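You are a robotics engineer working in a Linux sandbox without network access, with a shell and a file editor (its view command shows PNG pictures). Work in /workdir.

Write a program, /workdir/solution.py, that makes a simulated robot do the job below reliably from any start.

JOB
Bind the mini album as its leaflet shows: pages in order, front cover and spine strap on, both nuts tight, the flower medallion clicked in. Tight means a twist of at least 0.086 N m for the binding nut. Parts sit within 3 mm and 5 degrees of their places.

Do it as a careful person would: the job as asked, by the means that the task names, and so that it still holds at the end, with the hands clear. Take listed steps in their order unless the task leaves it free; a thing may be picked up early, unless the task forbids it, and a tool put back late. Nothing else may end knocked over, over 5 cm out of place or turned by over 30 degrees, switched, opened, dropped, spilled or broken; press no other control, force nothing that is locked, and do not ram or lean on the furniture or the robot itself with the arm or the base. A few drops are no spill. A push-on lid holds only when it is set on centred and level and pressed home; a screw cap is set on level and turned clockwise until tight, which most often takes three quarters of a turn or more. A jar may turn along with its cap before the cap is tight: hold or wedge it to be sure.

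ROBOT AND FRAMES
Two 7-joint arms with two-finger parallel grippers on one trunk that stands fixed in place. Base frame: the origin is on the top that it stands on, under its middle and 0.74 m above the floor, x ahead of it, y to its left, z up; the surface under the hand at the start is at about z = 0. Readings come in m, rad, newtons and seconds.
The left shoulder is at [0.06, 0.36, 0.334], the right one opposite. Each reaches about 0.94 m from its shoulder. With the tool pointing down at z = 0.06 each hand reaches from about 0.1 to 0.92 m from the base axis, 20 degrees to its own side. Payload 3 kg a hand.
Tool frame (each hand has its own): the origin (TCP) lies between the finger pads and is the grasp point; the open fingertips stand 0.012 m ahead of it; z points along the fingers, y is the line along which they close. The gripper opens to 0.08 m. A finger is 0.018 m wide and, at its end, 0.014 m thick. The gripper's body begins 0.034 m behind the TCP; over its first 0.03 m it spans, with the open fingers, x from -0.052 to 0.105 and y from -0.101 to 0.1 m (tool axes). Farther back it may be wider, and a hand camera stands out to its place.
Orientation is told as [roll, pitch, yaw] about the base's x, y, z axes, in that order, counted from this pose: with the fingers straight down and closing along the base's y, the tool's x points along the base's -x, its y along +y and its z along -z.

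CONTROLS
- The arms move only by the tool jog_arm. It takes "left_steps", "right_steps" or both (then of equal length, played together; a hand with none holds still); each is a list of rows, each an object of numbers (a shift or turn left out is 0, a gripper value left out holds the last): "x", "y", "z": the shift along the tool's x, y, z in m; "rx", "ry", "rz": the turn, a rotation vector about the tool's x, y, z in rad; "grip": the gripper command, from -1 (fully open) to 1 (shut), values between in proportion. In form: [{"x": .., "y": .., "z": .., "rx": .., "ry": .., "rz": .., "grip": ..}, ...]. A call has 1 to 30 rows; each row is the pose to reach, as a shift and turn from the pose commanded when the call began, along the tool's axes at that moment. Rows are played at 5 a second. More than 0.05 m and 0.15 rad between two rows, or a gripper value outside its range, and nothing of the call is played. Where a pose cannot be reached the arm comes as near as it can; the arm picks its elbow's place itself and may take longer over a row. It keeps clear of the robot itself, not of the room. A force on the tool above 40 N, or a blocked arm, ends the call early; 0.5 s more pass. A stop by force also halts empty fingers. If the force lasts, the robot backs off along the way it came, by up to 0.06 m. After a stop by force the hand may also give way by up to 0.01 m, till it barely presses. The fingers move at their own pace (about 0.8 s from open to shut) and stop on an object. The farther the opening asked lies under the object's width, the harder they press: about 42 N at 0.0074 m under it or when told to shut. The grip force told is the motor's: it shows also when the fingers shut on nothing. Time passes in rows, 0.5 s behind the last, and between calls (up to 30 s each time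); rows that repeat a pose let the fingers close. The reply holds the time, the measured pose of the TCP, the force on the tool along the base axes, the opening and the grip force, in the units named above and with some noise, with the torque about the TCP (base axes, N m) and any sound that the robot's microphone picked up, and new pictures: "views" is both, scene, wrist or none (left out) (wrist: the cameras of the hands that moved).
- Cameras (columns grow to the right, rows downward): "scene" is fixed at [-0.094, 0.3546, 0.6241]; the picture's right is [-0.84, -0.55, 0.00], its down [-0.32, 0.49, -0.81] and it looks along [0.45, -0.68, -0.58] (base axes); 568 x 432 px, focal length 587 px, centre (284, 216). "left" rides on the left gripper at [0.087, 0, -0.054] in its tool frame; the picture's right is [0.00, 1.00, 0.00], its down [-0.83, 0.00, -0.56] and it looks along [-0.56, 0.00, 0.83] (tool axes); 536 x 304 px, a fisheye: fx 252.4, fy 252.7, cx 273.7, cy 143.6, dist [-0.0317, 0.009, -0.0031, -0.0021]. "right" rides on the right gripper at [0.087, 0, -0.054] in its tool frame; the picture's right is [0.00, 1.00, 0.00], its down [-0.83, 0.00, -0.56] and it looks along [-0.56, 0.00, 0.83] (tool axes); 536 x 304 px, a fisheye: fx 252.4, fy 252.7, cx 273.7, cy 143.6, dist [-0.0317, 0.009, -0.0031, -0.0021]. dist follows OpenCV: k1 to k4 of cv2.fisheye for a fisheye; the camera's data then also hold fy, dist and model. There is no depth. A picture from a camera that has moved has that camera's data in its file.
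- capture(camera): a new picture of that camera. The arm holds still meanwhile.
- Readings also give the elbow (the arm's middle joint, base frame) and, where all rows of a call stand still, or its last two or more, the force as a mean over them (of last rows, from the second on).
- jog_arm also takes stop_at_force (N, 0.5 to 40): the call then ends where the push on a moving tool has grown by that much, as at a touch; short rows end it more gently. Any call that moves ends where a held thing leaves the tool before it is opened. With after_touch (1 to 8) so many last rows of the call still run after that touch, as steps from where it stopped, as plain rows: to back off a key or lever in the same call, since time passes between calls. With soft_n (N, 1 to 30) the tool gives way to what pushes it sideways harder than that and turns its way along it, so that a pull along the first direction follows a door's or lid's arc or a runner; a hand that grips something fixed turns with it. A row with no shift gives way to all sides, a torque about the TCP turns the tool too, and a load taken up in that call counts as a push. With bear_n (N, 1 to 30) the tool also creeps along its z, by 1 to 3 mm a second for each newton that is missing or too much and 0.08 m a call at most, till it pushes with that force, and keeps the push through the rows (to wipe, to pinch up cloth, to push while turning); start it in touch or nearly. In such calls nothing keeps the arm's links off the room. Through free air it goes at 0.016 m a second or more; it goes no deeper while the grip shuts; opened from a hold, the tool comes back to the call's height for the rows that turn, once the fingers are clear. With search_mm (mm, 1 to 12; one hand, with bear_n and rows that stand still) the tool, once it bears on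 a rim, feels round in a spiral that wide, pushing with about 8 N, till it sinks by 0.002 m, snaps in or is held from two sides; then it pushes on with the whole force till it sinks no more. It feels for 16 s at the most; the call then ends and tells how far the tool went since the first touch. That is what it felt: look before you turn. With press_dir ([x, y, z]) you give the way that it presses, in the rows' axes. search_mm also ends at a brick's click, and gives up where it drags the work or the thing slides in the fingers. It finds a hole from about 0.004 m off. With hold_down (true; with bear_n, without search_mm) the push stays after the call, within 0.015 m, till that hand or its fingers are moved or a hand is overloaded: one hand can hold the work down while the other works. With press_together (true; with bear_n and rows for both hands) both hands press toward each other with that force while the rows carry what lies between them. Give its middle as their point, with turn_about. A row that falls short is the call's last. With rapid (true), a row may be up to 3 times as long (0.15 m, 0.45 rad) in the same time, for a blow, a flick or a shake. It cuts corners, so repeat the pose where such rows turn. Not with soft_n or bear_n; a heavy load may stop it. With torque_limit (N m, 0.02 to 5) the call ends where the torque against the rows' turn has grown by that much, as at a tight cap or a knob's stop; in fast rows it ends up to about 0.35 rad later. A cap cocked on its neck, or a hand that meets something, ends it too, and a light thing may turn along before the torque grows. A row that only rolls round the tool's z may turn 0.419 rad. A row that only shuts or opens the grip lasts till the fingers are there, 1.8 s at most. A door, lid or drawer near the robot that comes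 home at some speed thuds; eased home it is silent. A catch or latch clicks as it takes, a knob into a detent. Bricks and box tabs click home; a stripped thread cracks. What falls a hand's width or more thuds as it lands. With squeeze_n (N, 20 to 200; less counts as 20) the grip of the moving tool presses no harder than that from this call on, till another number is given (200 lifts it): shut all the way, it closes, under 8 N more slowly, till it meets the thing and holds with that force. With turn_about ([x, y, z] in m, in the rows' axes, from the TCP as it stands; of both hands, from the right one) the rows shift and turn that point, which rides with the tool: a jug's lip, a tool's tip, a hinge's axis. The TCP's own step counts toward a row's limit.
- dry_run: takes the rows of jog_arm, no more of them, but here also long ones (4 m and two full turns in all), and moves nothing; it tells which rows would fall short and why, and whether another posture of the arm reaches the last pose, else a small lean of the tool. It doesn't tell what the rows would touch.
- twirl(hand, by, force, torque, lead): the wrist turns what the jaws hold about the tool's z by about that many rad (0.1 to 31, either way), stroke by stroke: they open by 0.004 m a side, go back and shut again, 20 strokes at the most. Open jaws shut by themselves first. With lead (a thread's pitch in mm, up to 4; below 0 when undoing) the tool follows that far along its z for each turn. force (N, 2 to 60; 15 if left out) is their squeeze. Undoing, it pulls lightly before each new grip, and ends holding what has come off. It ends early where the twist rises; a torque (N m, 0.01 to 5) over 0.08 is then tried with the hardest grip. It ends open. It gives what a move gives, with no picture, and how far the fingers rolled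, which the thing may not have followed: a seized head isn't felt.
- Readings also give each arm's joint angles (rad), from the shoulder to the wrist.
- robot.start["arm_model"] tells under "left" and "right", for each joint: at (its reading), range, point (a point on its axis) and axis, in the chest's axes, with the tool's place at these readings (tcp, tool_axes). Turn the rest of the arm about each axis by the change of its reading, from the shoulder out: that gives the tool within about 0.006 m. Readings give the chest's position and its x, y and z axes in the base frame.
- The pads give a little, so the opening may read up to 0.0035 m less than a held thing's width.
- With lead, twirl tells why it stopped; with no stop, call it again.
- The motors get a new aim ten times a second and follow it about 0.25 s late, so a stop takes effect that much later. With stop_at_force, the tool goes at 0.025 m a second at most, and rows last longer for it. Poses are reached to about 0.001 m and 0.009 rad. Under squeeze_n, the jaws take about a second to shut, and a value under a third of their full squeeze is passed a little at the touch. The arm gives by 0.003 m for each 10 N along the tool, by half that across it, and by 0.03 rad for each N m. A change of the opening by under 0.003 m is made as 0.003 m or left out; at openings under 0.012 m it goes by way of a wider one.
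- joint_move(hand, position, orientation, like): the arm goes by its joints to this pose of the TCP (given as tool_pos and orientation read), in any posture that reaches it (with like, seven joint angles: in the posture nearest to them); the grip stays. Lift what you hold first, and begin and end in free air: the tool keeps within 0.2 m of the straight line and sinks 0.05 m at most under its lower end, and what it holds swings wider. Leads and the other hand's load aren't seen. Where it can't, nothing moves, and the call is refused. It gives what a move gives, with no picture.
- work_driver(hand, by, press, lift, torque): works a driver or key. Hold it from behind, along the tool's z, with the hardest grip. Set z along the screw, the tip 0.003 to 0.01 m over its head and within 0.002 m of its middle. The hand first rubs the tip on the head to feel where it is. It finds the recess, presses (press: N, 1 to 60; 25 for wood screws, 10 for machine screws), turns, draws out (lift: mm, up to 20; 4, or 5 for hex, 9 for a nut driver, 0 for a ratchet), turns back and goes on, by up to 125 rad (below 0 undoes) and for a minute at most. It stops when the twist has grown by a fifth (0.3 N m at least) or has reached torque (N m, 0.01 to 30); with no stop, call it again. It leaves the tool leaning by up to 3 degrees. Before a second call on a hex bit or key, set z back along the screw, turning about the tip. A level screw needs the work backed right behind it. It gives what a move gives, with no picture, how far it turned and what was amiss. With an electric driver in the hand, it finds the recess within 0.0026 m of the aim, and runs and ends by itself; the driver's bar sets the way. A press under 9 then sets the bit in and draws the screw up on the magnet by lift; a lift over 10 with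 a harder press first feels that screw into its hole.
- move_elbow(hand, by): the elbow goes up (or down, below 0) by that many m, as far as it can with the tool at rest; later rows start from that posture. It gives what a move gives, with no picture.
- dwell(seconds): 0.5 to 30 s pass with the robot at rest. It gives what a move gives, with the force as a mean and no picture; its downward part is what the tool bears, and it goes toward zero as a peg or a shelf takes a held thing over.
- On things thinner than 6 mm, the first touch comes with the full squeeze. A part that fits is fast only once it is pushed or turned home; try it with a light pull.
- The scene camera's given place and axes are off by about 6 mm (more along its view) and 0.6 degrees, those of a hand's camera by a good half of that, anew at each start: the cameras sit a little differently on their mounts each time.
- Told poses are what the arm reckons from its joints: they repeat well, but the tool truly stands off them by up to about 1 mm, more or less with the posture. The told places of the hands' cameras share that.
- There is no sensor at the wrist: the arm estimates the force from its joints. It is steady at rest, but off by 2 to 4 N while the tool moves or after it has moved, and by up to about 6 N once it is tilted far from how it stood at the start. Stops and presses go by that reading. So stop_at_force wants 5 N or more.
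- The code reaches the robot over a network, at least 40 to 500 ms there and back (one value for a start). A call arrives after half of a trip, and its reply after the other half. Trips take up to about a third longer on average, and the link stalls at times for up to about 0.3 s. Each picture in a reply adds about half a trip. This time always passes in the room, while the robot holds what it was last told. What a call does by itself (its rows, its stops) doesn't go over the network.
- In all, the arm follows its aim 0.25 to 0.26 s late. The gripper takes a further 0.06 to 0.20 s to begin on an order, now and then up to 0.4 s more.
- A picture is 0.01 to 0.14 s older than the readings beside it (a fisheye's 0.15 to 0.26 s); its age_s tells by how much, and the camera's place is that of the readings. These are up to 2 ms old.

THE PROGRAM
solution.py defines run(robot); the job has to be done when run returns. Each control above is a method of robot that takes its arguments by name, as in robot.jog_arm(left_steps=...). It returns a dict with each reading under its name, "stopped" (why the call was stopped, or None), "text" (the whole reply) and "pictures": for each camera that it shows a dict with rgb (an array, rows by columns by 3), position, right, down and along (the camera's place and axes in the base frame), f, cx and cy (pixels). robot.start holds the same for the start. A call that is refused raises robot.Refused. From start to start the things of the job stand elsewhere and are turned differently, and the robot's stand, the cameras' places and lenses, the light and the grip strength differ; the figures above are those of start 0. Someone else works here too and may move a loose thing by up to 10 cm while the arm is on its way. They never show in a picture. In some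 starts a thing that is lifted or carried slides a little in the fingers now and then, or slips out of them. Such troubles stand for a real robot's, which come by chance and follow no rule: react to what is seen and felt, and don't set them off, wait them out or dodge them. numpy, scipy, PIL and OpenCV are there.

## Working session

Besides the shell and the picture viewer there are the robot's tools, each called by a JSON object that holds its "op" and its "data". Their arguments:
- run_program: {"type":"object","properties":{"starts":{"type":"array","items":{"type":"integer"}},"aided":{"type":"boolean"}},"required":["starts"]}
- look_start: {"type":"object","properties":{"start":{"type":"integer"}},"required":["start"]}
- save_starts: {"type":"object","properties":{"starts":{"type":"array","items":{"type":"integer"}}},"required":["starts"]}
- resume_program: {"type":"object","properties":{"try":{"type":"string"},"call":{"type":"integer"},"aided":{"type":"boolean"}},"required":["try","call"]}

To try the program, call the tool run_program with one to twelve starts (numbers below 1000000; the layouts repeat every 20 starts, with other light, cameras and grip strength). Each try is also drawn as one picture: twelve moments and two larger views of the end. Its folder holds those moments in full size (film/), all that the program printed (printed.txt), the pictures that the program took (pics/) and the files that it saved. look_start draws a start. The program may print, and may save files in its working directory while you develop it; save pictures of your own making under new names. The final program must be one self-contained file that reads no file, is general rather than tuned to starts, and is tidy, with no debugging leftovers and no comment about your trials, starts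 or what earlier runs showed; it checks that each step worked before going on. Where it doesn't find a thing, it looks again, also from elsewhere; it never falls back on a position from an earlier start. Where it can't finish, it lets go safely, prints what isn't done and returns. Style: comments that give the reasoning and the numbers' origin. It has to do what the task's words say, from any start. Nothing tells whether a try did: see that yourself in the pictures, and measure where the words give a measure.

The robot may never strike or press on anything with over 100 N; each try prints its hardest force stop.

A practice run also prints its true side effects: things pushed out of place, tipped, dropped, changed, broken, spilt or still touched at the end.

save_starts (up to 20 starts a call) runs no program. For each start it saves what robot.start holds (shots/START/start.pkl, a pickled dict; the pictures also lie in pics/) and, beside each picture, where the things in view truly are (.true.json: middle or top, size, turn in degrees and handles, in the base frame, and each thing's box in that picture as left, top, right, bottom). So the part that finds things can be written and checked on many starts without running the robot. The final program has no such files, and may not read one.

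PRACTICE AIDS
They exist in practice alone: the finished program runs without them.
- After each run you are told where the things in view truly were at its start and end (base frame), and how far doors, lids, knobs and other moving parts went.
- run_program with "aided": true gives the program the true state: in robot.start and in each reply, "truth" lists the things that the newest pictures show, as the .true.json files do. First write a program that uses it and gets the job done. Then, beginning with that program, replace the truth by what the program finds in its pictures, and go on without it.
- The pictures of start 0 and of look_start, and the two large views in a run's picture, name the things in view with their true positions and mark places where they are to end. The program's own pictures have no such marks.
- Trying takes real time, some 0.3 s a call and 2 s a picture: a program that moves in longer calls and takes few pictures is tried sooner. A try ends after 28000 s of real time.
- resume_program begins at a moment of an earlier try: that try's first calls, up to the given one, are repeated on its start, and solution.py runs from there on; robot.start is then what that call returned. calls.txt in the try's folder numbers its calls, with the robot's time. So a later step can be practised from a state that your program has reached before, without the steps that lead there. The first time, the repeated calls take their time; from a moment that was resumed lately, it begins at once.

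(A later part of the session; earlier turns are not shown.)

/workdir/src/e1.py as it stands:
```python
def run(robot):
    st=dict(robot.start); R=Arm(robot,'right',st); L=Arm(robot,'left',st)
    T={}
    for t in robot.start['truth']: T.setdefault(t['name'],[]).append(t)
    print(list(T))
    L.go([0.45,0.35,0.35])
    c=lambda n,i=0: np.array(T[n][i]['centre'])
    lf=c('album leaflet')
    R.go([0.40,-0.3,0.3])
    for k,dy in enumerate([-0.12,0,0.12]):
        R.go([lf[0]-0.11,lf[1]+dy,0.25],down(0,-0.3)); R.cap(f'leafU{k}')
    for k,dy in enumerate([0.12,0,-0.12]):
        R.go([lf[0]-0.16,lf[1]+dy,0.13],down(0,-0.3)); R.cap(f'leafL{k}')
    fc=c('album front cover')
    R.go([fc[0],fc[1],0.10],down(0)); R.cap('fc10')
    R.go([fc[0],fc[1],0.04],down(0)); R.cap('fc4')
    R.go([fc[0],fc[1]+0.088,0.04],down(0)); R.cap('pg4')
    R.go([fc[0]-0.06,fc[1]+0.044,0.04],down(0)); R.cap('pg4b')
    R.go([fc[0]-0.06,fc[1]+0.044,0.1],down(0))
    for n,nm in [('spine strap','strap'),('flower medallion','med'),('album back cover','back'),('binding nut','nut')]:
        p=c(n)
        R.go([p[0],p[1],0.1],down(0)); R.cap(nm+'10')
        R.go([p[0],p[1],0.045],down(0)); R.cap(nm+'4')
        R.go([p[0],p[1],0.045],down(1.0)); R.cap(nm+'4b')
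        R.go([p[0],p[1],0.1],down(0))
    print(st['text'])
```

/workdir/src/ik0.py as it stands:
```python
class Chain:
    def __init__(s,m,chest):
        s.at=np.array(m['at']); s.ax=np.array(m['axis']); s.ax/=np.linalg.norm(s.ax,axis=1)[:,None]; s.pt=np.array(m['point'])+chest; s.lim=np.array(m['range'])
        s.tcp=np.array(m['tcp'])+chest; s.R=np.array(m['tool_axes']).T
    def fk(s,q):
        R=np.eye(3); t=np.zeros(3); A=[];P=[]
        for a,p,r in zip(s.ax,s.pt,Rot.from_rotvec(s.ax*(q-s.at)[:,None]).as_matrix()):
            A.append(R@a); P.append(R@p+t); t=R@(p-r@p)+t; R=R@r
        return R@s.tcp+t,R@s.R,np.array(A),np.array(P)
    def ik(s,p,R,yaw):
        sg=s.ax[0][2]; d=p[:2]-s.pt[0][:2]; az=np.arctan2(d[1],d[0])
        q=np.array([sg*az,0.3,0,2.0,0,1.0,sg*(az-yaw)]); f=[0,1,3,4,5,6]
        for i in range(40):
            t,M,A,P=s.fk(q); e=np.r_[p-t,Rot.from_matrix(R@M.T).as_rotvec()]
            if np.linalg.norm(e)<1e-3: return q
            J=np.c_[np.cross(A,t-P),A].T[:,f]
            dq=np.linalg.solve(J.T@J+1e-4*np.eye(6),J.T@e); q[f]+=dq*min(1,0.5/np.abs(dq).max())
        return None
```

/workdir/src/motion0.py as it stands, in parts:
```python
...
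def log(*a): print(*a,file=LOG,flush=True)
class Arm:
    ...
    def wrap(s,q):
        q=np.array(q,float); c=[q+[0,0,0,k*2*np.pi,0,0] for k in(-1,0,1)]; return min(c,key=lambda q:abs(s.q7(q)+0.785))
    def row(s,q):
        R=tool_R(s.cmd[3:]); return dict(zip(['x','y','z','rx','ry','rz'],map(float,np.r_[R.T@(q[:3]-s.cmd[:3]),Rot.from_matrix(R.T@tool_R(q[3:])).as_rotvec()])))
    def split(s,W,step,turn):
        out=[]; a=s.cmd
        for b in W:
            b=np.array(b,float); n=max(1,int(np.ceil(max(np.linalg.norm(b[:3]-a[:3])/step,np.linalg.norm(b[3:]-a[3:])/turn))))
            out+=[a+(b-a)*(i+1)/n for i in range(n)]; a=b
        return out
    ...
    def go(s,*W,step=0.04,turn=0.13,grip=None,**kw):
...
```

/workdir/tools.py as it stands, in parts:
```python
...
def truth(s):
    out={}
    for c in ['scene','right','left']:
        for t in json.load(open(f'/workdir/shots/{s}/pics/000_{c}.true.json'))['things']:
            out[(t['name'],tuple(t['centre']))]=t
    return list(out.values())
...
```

View /workdir/runs/015_start19/film.png

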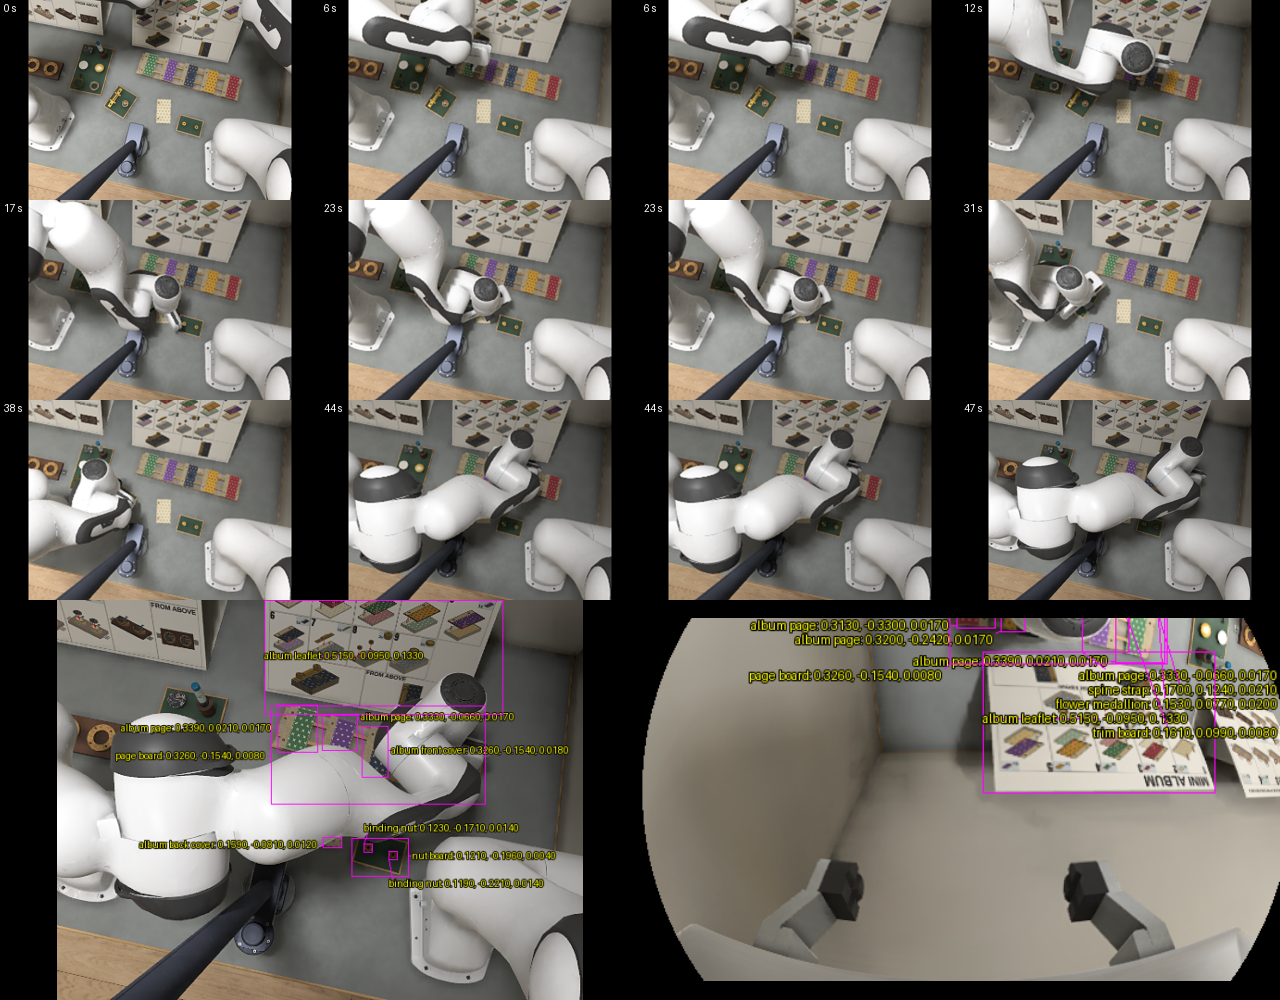

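```bash
cd /workdir && cat > src/r2.py <<'E'
def run(robot):
    st=dict(robot.start); R=Arm(robot,'right',st); L=Arm(robot,'left',st)
    for A in (R,L): A.ch=Chain(st['arm_model'][A.side],np.array(st['chest position']))
    q=R.cmd.copy(); q[2]=0.5; R.go(q,[0.42,-0.36,0.5,0,0,0])
    q=L.cmd.copy(); q[2]=0.36; L.go(q,[0.4,0.2,0.4,0,0,0],[0.42,0.36,0.45,0,0,0])
    out=open('reach.txt','w')
    def test(A,p,yaw,pitch):
        q=A.wrap(np.r_[p,yaw,pitch,0])
        a=np.r_[0.38,A.base[1]*0.4,0.25,A.cmd[3:]]; b=q.copy(); b[2]=0.1; c=(a+b)/2; c[:2]=[max(c[0],0.33),b[1]*0.7+0.3*a[1]]; c[3:]=b[3:]
        t=robot.dry_run(**{A.side+'_steps':[A.row(x) for x in A.split([a,c,b,q],1,1.2)]})['text']
        log(A.side,np.round(q,2),t)
        return 'O' if 'fall short' not in t else 'p' if 'another posture' in t else '.'
    Y=np.radians(np.arange(-180,180,30))
    NN=[(.225,-.431),(.224,-.385),(.21,-.28),(.12,-.22),(.10,-.20),(.19,-.28),(.24,-.33),(.11,-.23),(.20,-.305),(.23,-.324)]
    for n in NN+[(.22,-.51)]:
        print('R',n,' '.join(''.join(test(R,np.r_[n,0.024],y,p) for y in Y) for p in (-0.25,0,0.3,0.55)),file=out,flush=True)
    for az in (0,0.6,-0.3):
        R.go([0.06+0.36*np.cos(az),-0.36+0.36*np.sin(az),0.6,0,0,0]); print('park',az,st['right_joint angles'],file=out)
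        for n in NN[1:]:
            print('L',n,' '.join(''.join(test(L,np.r_[n,0.024],y,p) for y in Y) for p in (-0.25,0,0.4)),file=out,flush=True)
E
cat src/motion0.py src/ik0.py src/r2.py > solution.py
```

```text
(no output)
```

{"op": "run_program", "data": {"starts": [14]}}

```text
start 14: the program ran to its end; ended at 510 s after 1505 calls; force stops 0; side effects: none; picture: runs/018_start14/film.png
truly, at the start (base frame, m): album back cover middle [0.23, -0.324, 0.012], turned 176.0 degrees; album page middle [0.417, -0.516, 0.017], turned -93.0 degrees; album page middle [0.437, -0.165, 0.017], turned -93.0 degrees; album page middle [0.422, -0.428, 0.017], turned -93.0 degrees; album page middle [0.432, -0.252, 0.017], turned -93.0 degrees; album front cover middle [0.427, -0.34, 0.018], turned -93.0 degrees; spine strap middle [0.244, -0.139, 0.021], turned -63.0 degrees; binding nut middle [0.223, -0.507, 0.014], turned 168.0 degrees; binding nut middle [0.219, -0.536, 0.014], turned 76.0 degrees; flower medallion middle [0.267, -0.183, 0.02], turned -63.0 degrees; brush glue middle [0.445, -0.03, 0.068], turned -90.0 degrees; navy card back middle [0.452, 0.04, 0.019], turned -90.0 degrees; charm leaflet middle [0.634, 0.21, 0.133], turned -90.0 degrees; inked core middle [0.38, -0.03, 0.02], turned -90.0 degrees; picture disc middle [0.38, 0.04, 0.019], turned -90.0 degrees; right layer board middle [0.375, 0.005, 0.022], turned -90.0 degrees
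truly, at the end (base frame, m): album back cover middle [0.23, -0.324, 0.012], turned 176.0 degrees; album page middle [0.417, -0.516, 0.017], turned -93.0 degrees; album page middle [0.437, -0.165, 0.017], turned -93.0 degrees; album page middle [0.422, -0.428, 0.017], turned -93.0 degrees; album page middle [0.432, -0.252, 0.017], turned -93.0 degrees; album front cover middle [0.427, -0.34, 0.018], turned -93.0 degrees; spine strap middle [0.244, -0.139, 0.021], turned -63.0 degrees; binding nut middle [0.223, -0.507, 0.014], turned 168.0 degrees; binding nut middle [0.219, -0.536, 0.014], turned 76.0 degrees; flower medallion middle [0.267, -0.183, 0.02], turned -63.0 degrees; sample charm middle [0.454, 0.45, 0.014], turned -90.0 degrees; charm leaflet middle [0.634, 0.21, 0.133], turned -90.0 degrees
```

```bash
cd /workdir && cat runs/018_start14/reach.txt; grep -E "^(r|l) " runs/018_start14/log.txt | cut -c1-200
```

```text
R (0.225, -0.431) pp........pp p.........pp ....p.pp..p. ...pOOOp....
R (0.224, -0.385) pp........pp p..........p ....p..p.... ....OOOp....
R (0.21, -0.28) ppp......... ppp......... ............ .....pOOO...
R (0.12, -0.22) .ppp........ ............ ............ ..........p.
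R (0.1, -0.2) .pppp....... ..pp........ .......p..p. .......OOOO.
R (0.19, -0.28) ppp......... ............ ............ ............
R (0.24, -0.33) ppp........p pp...p..p..p .....p..p... ....pOOOO...
R (0.11, -0.23) ............ ............ ............ ............
R (0.2, -0.305) ppp......... ............ ............ .....p......
R (0.23, -0.324) ppp........p pp...p.....p .....p..p... .....OOOO...
R (0.22, -0.51) pppppppppOOp pppppppppppp pppOOOOppppp .ppOOOOOppp.
park 0 [-0.297, -0.543, 0.19, 1.895, 0.099, 1.78, -0.113]
L (0.224, -0.385) OO.........p pp.........p .......O....
L (0.21, -0.28) OOO......... OOO......... .....O..p...
L (0.12, -0.22) .OOO........ ............ ............
L (0.1, -0.2) .OOOO....... ..ppp....... .......O..p.
L (0.19, -0.28) OOO......... ............ ............
L (0.24, -0.33) OOO..p.....p ppp..p.....p .....OOOp...
L (0.11, -0.23) ............ ............ ............
L (0.2, -0.305) OOO......... ............ ............
L (0.23, -0.324) OOO........p pp...p.....p .....O..p...
park 0.6 [-0.209, -0.642, 0.483, 1.881, 0.291, 1.834, 0.265]
L (0.224, -0.385) OO.........p pp.........p .......O....
L (0.21, -0.28) OOO......... OOO......... .....O..p...
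L (0.12, -0.22) .OOO........ ............ ............
L (0.1, -0.2) .OOOO....... ..ppp....... .......O..p.
L (0.19, -0.28) OOO......... ............ ............
L (0.24, -0.33) OOO..O.....p OOO..p.....p .....OOOp...
L (0.11, -0.23) ............ ............ ............
L (0.2, -0.305) OOO......... ............ ............
L (0.23, -0.324) OOO........p pp...p.....p .....O..p...
park -0.3 [-0.309, -0.527, 0.003, 1.894, 0.003, 1.775, -0.305]
L (0.224, -0.385) pp.........p pp.........p .......O....
L (0.21, -0.28) OOO......... OOO......... .....O..p...
L (0.12, -0.22) .OOO........ ............ ............
L (0.1, -0.2) .OOOO....... ..ppp....... .......O..p.
L (0.19, -0.28) OOO......... ............ ............
L (0.24, -0.33) OOO..p.....p ppp..p.....p .....OOOp...
L (0.11, -0.23) ............ ............ ............
L (0.2, -0.305) OOO......... ............ ............
L (0.23, -0.324) OOO........p pp...p.....p .....O..p...
r [0.42, -0.36, 0.5, 0.0, 0.0, 0.0] e [-0.5, -0.4, -0.6] q7n -0.00 [-0.297, -0.634, 0.208, 2.225, 0.122, 1.541, -0.133] [-0.052, -0.308, 0.636] None 2.5
l [0.42, 0.36, 0.45, 0.0, 0.0, 0.0] e [-0.3, -0.1, -0.1] q7n 0.00 [0.316, -0.656, -0.239, 2.365, -0.147, 1.421, 0.148] [-0.0571, 0.419, 0.6329] None 6.7
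r [0.42, -0.36, 0.6, 0.0, 0.0, 0.0] e [-0.6, 0.2, -0.5] q7n -0.00 [-0.297, -0.543, 0.19, 1.895, 0.099, 1.78, -0.113] [-0.025, -0.3181, 0.6459] None 183.5
r [0.357, -0.157, 0.6, 0.0, 0.0, 0.0] e [-0.7, -0.5, 0.0] q7n 0.60 [-0.209, -0.642, 0.483, 1.881, 0.291, 1.834, 0.265] [-0.0601, -0.295, 0.631] None 293.1
r [0.404, -0.466, 0.6, 0.0, 0.0, 0.0] e [-0.7, -0.6, -0.1] q7n -0.30 [-0.309, -0.527, 0.003, 1.894, 0.003, 1.775, -0.305] [-0.023, -0.3331, 0.6491] None 402.9
```

```bash
cd /workdir && python - <<'E'
from tools import *
for s in range(20):
    T=truth(s); g=lambda n:[t for t in T if t['name']==n]
    P=sorted(g('album page'),key=lambda t:t['centre'][1]); gr=np.array(P[-1]['centre'])
    o=f'{s} green {gr[:2]} yaw {P[-1]["yaw"]+90}'
    for t in g('brush glue'): o+=f' glue-green {np.round(t["centre"]-gr,3)[:2]} glue-strap {np.round(np.subtract(t["centre"],g("spine strap")[0]["centre"]),3)[:2]}'
    for t in g('album leaflet'): o+=f' leaf {np.round(t["centre"]-gr,3)[:2]} {t["yaw"]}'
    print(o)
print({t['name']:t['size'] for s in (0,12,14) for t in truth(s)})
E
```

```text
0 green [ 0.425 -0.075] yaw 2.0 glue-green [0.02  0.145] glue-strap [0.242 0.129] leaf [ 0.192 -0.129] -90.0
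1 green [0.429 0.05 ] yaw 2.0 glue-green [0.016 0.12 ] glue-strap [0.211 0.119] leaf [ 0.196 -0.099] -92.0
2 green [0.308 0.055] yaw 0.0 glue-green [0.037 0.165] glue-strap [0.182 0.158] leaf [ 0.204 -0.056] -94.0
3 green [0.434 0.048] yaw 0.0 glue-green [0.011 0.122] glue-strap [0.142 0.089] leaf [ 0.17  -0.216] -92.0
4 green [0.425 0.015] yaw 3.0 glue-green [0.02  0.155] glue-strap [0.283 0.136] leaf [ 0.188 -0.068] -89.0
5 green [0.314 0.026] yaw 2.0 glue-green [0.031 0.194] glue-strap [0.211 0.133] leaf [ 0.197 -0.045] -93.0
6 green [0.376 0.065] yaw 2.0 glue-green [0.019 0.155] glue-strap [0.173 0.139] leaf [ 0.194 -0.107] -87.0
7 green [0.377 0.038] yaw -2.0 glue-green [0.018 0.182] glue-strap [0.181 0.149] leaf [ 0.178 -0.091] -93.0
8 green [0.361 0.024] yaw 3.0 glue-green [0.034 0.196] glue-strap [0.196 0.126] leaf [ 0.204 -0.161] -86.0
9 green [0.388 0.06 ] yaw -2.0 glue-green [0.007 0.16 ] glue-strap [0.193 0.114] leaf [ 0.19 -0.21] -88.0
10 green [0.409 0.019] yaw 0.0 glue-green [0.036 0.101] glue-strap [0.182 0.143] leaf [ 0.2   -0.259] -87.0
11 green [0.368 0.083] yaw -1.0 glue-green [0.027 0.137] glue-strap [0.23  0.135] leaf [ 0.19  -0.202] -83.0
12 green [0.331 0.104] yaw -1.0 glue-green [0.014 0.116] glue-strap [0.157 0.103] leaf [ 0.17  -0.134] -89.0
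13 green [0.372 0.111] yaw 2.0 glue-green [0.023 0.109] glue-strap [0.192 0.13 ] leaf [ 0.196 -0.141] -88.0
14 green [ 0.437 -0.165] yaw -3.0 glue-green [0.008 0.135] glue-strap [0.201 0.109]
15 green [0.438 0.012] yaw 0.0 glue-green [0.007 0.158] glue-strap [0.292 0.201] leaf [ 0.175 -0.125] -86.0
16 green [0.418 0.011] yaw 4.0 glue-green [0.027 0.159] glue-strap [0.198 0.122] leaf [ 0.212 -0.056] -91.0
17 green [0.413 0.016] yaw 3.0 glue-green [0.032 0.154] glue-strap [0.261 0.163] leaf [ 0.206 -0.165] -86.0
18 green [0.366 0.103] yaw -1.0 glue-green [0.029 0.117] glue-strap [0.213 0.148] leaf [ 0.18  -0.159] -90.0
19 green [0.339 0.021] yaw -4.0 glue-green [0.006 0.199] glue-strap [0.175 0.096] leaf [ 0.176 -0.116] -89.0
{'album back cover': [0.058, 0.1, 0.024], 'album page': [0.058, 0.1, 0.002], 'album front cover': [0.058, 0.1, 0.003], 'spine strap': [0.013, 0.09, 0.009], 'binding nut': [0.016, 0.016, 0.012], 'flower medallion': [0.026, 0.026, 0.013], 'album leaflet': [0.42, 0.193, 0.265], 'nut board': [0.1, 0.07, 0.008], 'brush glue': [0.016, 0.016, 0.108], 'page board': [0.44, 0.1, 0.016], 'navy card back': [0.038, 0.038, 0.001], 'inked core': [0.038, 0.038, 0.003], 'charm leaflet': [0.42, 0.193, 0.265], 'picture disc': [0.038, 0.038, 0.001], 'right layer board': [0.14, 0.215, 0.044]}
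```

```bash
cd /workdir && mkdir -p s && cat > s/a_head.py <<'E'
"""Bind the mini album: pages in the leaflet's order, front cover, strap, two nuts, medallion.

Lengths are metres, angles radians, all in the base frame unless said otherwise. A hand's pose is
[x, y, z, yaw, pitch, roll]; at yaw 0 the hand camera rides behind the fingers and looks along +x.
A positive pitch lifts the camera side. A part's pose is a 4 x 4 matrix.
"""
import cv2
import numpy as np
from scipy.optimize import least_squares
from scipy.spatial.transform import Rotation

MM = 0.001


class Trouble(Exception):
    """A step did not work out; the text says which."""


def frame(pose):
    """The 4 x 4 matrix of [x, y, z, yaw, pitch, roll]; angles left out are zero."""
    pose = np.r_[pose, np.zeros(6 - len(pose))]
    matrix = np.eye(4)
    matrix[:3, :3] = Rotation.from_euler("ZYX", pose[3:]).as_matrix()
    matrix[:3, 3] = pose[:3]
    return matrix


def pose_of(matrix):
    return np.r_[matrix[:3, 3], Rotation.from_matrix(matrix[:3, :3]).as_euler("ZYX")]


def apply(matrix, points):
    return np.asarray(points) @ matrix[:3, :3].T + matrix[:3, 3]


def wrap(angle):
    return (angle + np.pi) % (2 * np.pi) - np.pi


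def at_height(pose, z):
    return np.r_[pose[:2], z, pose[3:]]


def gap(a, b):
    """Distance of two places as seen from above."""
    return float(np.hypot(a[0] - b[0], a[1] - b[1]))

E
cat > s/d_motion.py <<'E'

# ---------------------------------------------------------------------------------------- arms

TOOL_AXES = np.diag([-1.0, 1.0, -1.0])  # the tool's axes at yaw = pitch = roll = 0
CARRY_Z = 0.065  # a held part clears the tallest kit part (0.035) and has little way to fall
HIGH_Z = 0.17  # fingertips clear the glue brush (0.122) of the kit next door


class Arm:
    """One arm: its kinematics, routes that the robot has checked, and moves to given poses."""

    def __init__(self, robot, side):
        self.robot, self.side, self.reading = robot, side, robot.start
        model = robot.start["arm_model"][side]
        chest = np.array(robot.start["chest position"])
        self.zero, self.limits = np.array(model["at"]), np.array(model["range"])
        self.axes, self.pivots = np.array(model["axis"]), np.array(model["point"]) + chest
        self.tcp, self.tool = np.array(model["tcp"]) + chest, np.array(model["tool_axes"]).T
        self.base = self.pivots[0, :2]
        self.pose = self.unwind(self.measured())  # the commanded pose, which rows start from

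    def read(self, name):
        return self.reading[f"{self.side}_{name}"]

    def measured(self):
        return np.r_[self.read("tool_pos"), self.read("orientation")[::-1]]

    def wrist_roll(self, pose):
        """Joint 7 for this pose, with the elbow upright and the tool about vertical."""
        away = pose[:2] - self.base
        return self.axes[0, 2] * (np.arctan2(away[1], away[0]) - pose[3])

    def unwind(self, pose):
        """The same pose with the one yaw, of those a full turn apart, that suits joint 7."""
        pose = np.array(pose, float)
        off = self.wrist_roll(pose) - self.limits[6].mean()
        pose[3] += self.axes[0, 2] * (off - wrap(off))
        return pose

    def chain(self, joints):
        """TCP, tool axes, and each joint's axis and pivot at these joint angles."""
        turns = Rotation.from_rotvec(self.axes * (joints - self.zero)[:, None]).as_matrix()
        turn, shift, axes, pivots = np.eye(3), np.zeros(3), [], []
        for axis, pivot, own in zip(self.axes, self.pivots, turns):
            axes.append(turn @ axis)
            pivots.append(turn @ pivot + shift)
            shift, turn = turn @ (pivot - own @ pivot) + shift, turn @ own
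        return turn @ self.tcp + shift, turn @ self.tool, np.array(axes), np.array(pivots)

    def at_ease(self, pose):
        """Whether the pose is reached with the elbow upright and no joint near its end.

        Near a joint's end the controller swings the elbow out, blind to the room.
        """
        roll = self.wrist_roll(pose)
        joints = np.array([roll + self.axes[0, 2] * pose[3], 0.3, 0, 2.0, 0, 1.0, roll])
        wanted, free = frame(pose)[:3, :3] @ TOOL_AXES, [0, 1, 3, 4, 5, 6]
        for _ in range(25):
            tcp, tool, axes, pivots = self.chain(joints)
            miss = np.r_[pose[:3] - tcp, Rotation.from_matrix(wanted @ tool.T).as_rotvec()]
            if np.linalg.norm(miss) < 2 * MM:
                room = np.minimum(joints - self.limits[:, 0], self.limits[:, 1] - joints)
                return room.min() > 0.05 and room[6] > 0.25 and joints[3] > 0.55
            jacobian = np.c_[np.cross(axes, tcp - pivots), axes].T[:, free]
            step = np.linalg.solve(jacobian.T @ jacobian + 1e-4 * np.eye(6), jacobian.T @ miss)
            joints[free] += step * min(1, 0.5 / np.abs(step).max())
        return False

    def rows(self, poses):
        """Rows for jog_arm; a turn keeps growing beyond half a turn instead of flipping."""
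        axes = frame(self.pose)[:3, :3] @ TOOL_AXES
        rows, last = [], np.zeros(3)
        for pose in poses:
            turn = Rotation.from_matrix(axes.T @ frame(pose)[:3, :3] @ TOOL_AXES).as_rotvec()
            other = turn * (1 - 2 * np.pi / max(np.linalg.norm(turn), 1e-9))
            last = min(turn, other, key=lambda t: np.linalg.norm(t - last))
            values = np.r_[axes.T @ (pose[:3] - self.pose[:3]), last]
            rows.append(dict(zip(("x", "y", "z", "rx", "ry", "rz"), map(float, values))))
        return rows

    def clear(self, poses):
        """The robot's own word on whether it can follow these poses without meeting itself."""
        try:
            reply = self.robot.dry_run(**{self.side + "_steps": self.rows(poses)})
        except self.robot.Refused:
            return False
        return "fall short" not in reply["text"]

    def ways(self, start, goal):
        """Ways from pose to pose: up, across and down; they differ in where the hand turns."""
        z = max(CARRY_Z, min(max(start[2], goal[2]), HIGH_Z))
        a, b = at_height(start, max(start[2], z)), at_height(goal, max(goal[2], z))
        radius = min(0.33, gap(a, self.base), gap(b, self.base))
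        # The hand is 0.2 m wide, so it turns on the half of the way that is farther from the
        # leaflets, which stand beyond the pages.
        late = a[0] > b[0]
        for begin, end, bulge in ((0.5, 1, 0), (0.25, 0.75, 0), (0.5, 0.75, 0.06), (0.25, 0.5, 0.06)):
            if not late:
                begin, end = 1 - end, 1 - begin
            way = [a]
            for part in (0.25, 0.5, 0.75, 1):
                place = a[:3] + part * (b[:3] - a[:3])
                room = max(0, 0.27 - place[0])  # bulge away from the mast, never up to the pages
                place[0] += min(bulge, room) * (part < 1)
                away = place[:2] - self.base
                place[:2] = self.base + away * max(1, radius / np.linalg.norm(away))
                turned = np.clip((part - begin) / (end - begin), 0, 1)
                way.append(np.r_[place, a[3:] + turned * (b[3:] - a[3:])])
            yield way + [goal]

    def route(self, *goals):
        """A checked list of poses that visits the goals in turn, or None."""
        goals = [self.unwind(goal) for goal in goals]
        if not all(self.at_ease(goal) for goal in goals):
            return None
        path = [self.pose]
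        for goal in goals:
            way = next((w for w in self.ways(path[-1], goal) if self.clear(path[1:] + w)), None)
            if way is None:
                return None
            path += way
        return path[1:]

    def jog(self, poses, grips=None, **options):
        """Play up to 30 poses; returns whether the last one was commanded without a stop."""
        rows = self.rows(poses)
        for row, opening in zip(rows, grips or []):
            if opening is not None:
                row["grip"] = float(np.clip(1 - 2 * opening / 0.08, -1, 1))
        self.reading = self.robot.jog_arm(**{self.side + "_steps": rows}, **options)
        # A press may leave the tool some millimetres short of its aim, but never sideways.
        done = not self.reading["stopped"] and gap(self.measured(), poses[-1]) < 6 * MM
        done = done and abs(self.measured()[2] - poses[-1][2]) < 15 * MM
        if done:
            self.pose = np.array(poses[-1], float)
        else:
            self.pose = self.unwind(self.measured())
        return done

    def move(self, *goals, step=0.04, opening=None, **options):
        """Straight moves through the goals, in rows of at most `step` and 0.13 rad."""
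        poses, last = [], self.pose
        for goal in goals:
            change = np.array(goal) - last
            count = int(np.ceil(max(np.linalg.norm(change[:3]) / step, np.linalg.norm(change[3:]) / 0.13)))
            poses += [last + change * (i + 1) / count for i in range(count)]
            last = np.array(goal, float)
        poses.append(last)
        return all(self.jog(poses[i:i + 30], [opening], **options) for i in range(0, len(poses), 30))

    def travel(self, goal, opening=None):
        """Go to a pose by a checked route; returns whether the hand got there."""
        path = self.route(goal)
        return path is not None and self.move(*path, opening=opening)

    def park(self):
        """Out of the other arm's way: high up, straight ahead of the own shoulder."""
        home = np.r_[0.40, self.base[1], 0.50, 0, 0, 0]
        return np.linalg.norm(self.pose - home) < 0.01 or self.travel(home)

E
cat > s/z_d2.py <<'E'
import pickle, json
LOG=open('log.txt','w')
def log(*a): print(*a,file=LOG,flush=True)
def run(robot):
    L=Arm(robot,'left'); R=Arm(robot,'right'); T={}
    def note(tr):
        for t in tr or []:
            l=T.setdefault(t['name'],[])
            if all(gap(t['centre'],u['centre'])>0.004 for u in l): l.append(t)
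    note(robot.start['truth'])
    def cap(A,name):
        rep=robot.capture(camera=A.side); note(rep.get('truth'))
        pickle.dump(dict(pic=rep['pictures'][A.side],truth=rep.get('truth'),cmd=A.pose,side=A.side,meas=A.measured()),open(name+'.pkl','wb'))
        log(name,A.side,np.round(A.pose,3).tolist(),A.read('joint angles'),A.read('elbow'),rep['time'])
    def look(name,qs,arms=None):
        for A,q in qs:
            if A.at_ease(A.unwind(q)):
                O=R if A is L else L
                if not O.park(): log('no park')
                if A.travel(q): cap(A,name); return True
        log('skip',name); return False
    log('park',R.park())
    for i,q in enumerate([(0.33,0.0,0.22,0,-0.3),(0.35,0.0,0.18,0,0.15),(0.35,-0.25,0.18,0,0.15),(0.29,-0.27,0.2,0,0.5),(0.28,-0.1,0.2,0,0.5),(0.30,0.06,0.2,0,0.5)]):
        look(f's{i}',[(L,np.r_[q,0])])
    json.dump(T,open('T.json','w'))
    def hover(c,yaw,z,pitch=0,back=0): return np.r_[c[0]+back*np.cos(yaw),c[1]+back*np.sin(yaw),z,yaw,pitch,0]
    def anyway(c,z,Y):
        return [(L,hover(c,y,z,p)) for p in (0,-0.25,-0.35) for y in Y]+[(R,hover(c,y,z,p)) for p in (0.3,0.55) for y in (0,0.5,-0.5,1)]
    c=T['album back cover'][0]['centre']
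    for i,(yaw,z) in enumerate([(-0.2,0.09),(-1.3,0.06),(-2.5,0.09)]):
        look(f'b{i}',[(L,hover(c,yaw,z,0,0.3*(z-0.03)))])
    for k,n in enumerate(list(T.get('binding nut',[]))): look(f'n{k}',anyway(n['centre'],0.055,(-2.1,-2.6,-1.6)))
    n=T['flower medallion'][0]
    for i,yaw in enumerate([-2.2,-0.8]): look(f'm{i}',[(L,hover(n['centre'],yaw,0.055))])
    n=T['spine strap'][0]; y=np.radians(n['yaw']+90)
    look('t0',[(L,hover(n['centre'],y+k,0.055,p)) for p in (0,0.3,-0.25) for k in (0,np.pi)]+[(R,hover(n['centre'],y+k,0.055,p)) for p in (0,0.3,-0.25) for k in (0,np.pi)])
    P=sorted(T['album page']+T['album front cover'],key=lambda t:-t['centre'][1])
    for k in (0,1,2,4): look(f'p{k}',[(A,hover(P[k]['centre'],np.radians(P[k]['yaw']+90),0.06,0,-0.015)) for A in (L,R)])
    json.dump(T,open('T.json','w'))
E
cat s/a_head.py s/d_motion.py s/z_d2.py > solution.py
```

```text
(no output)
```

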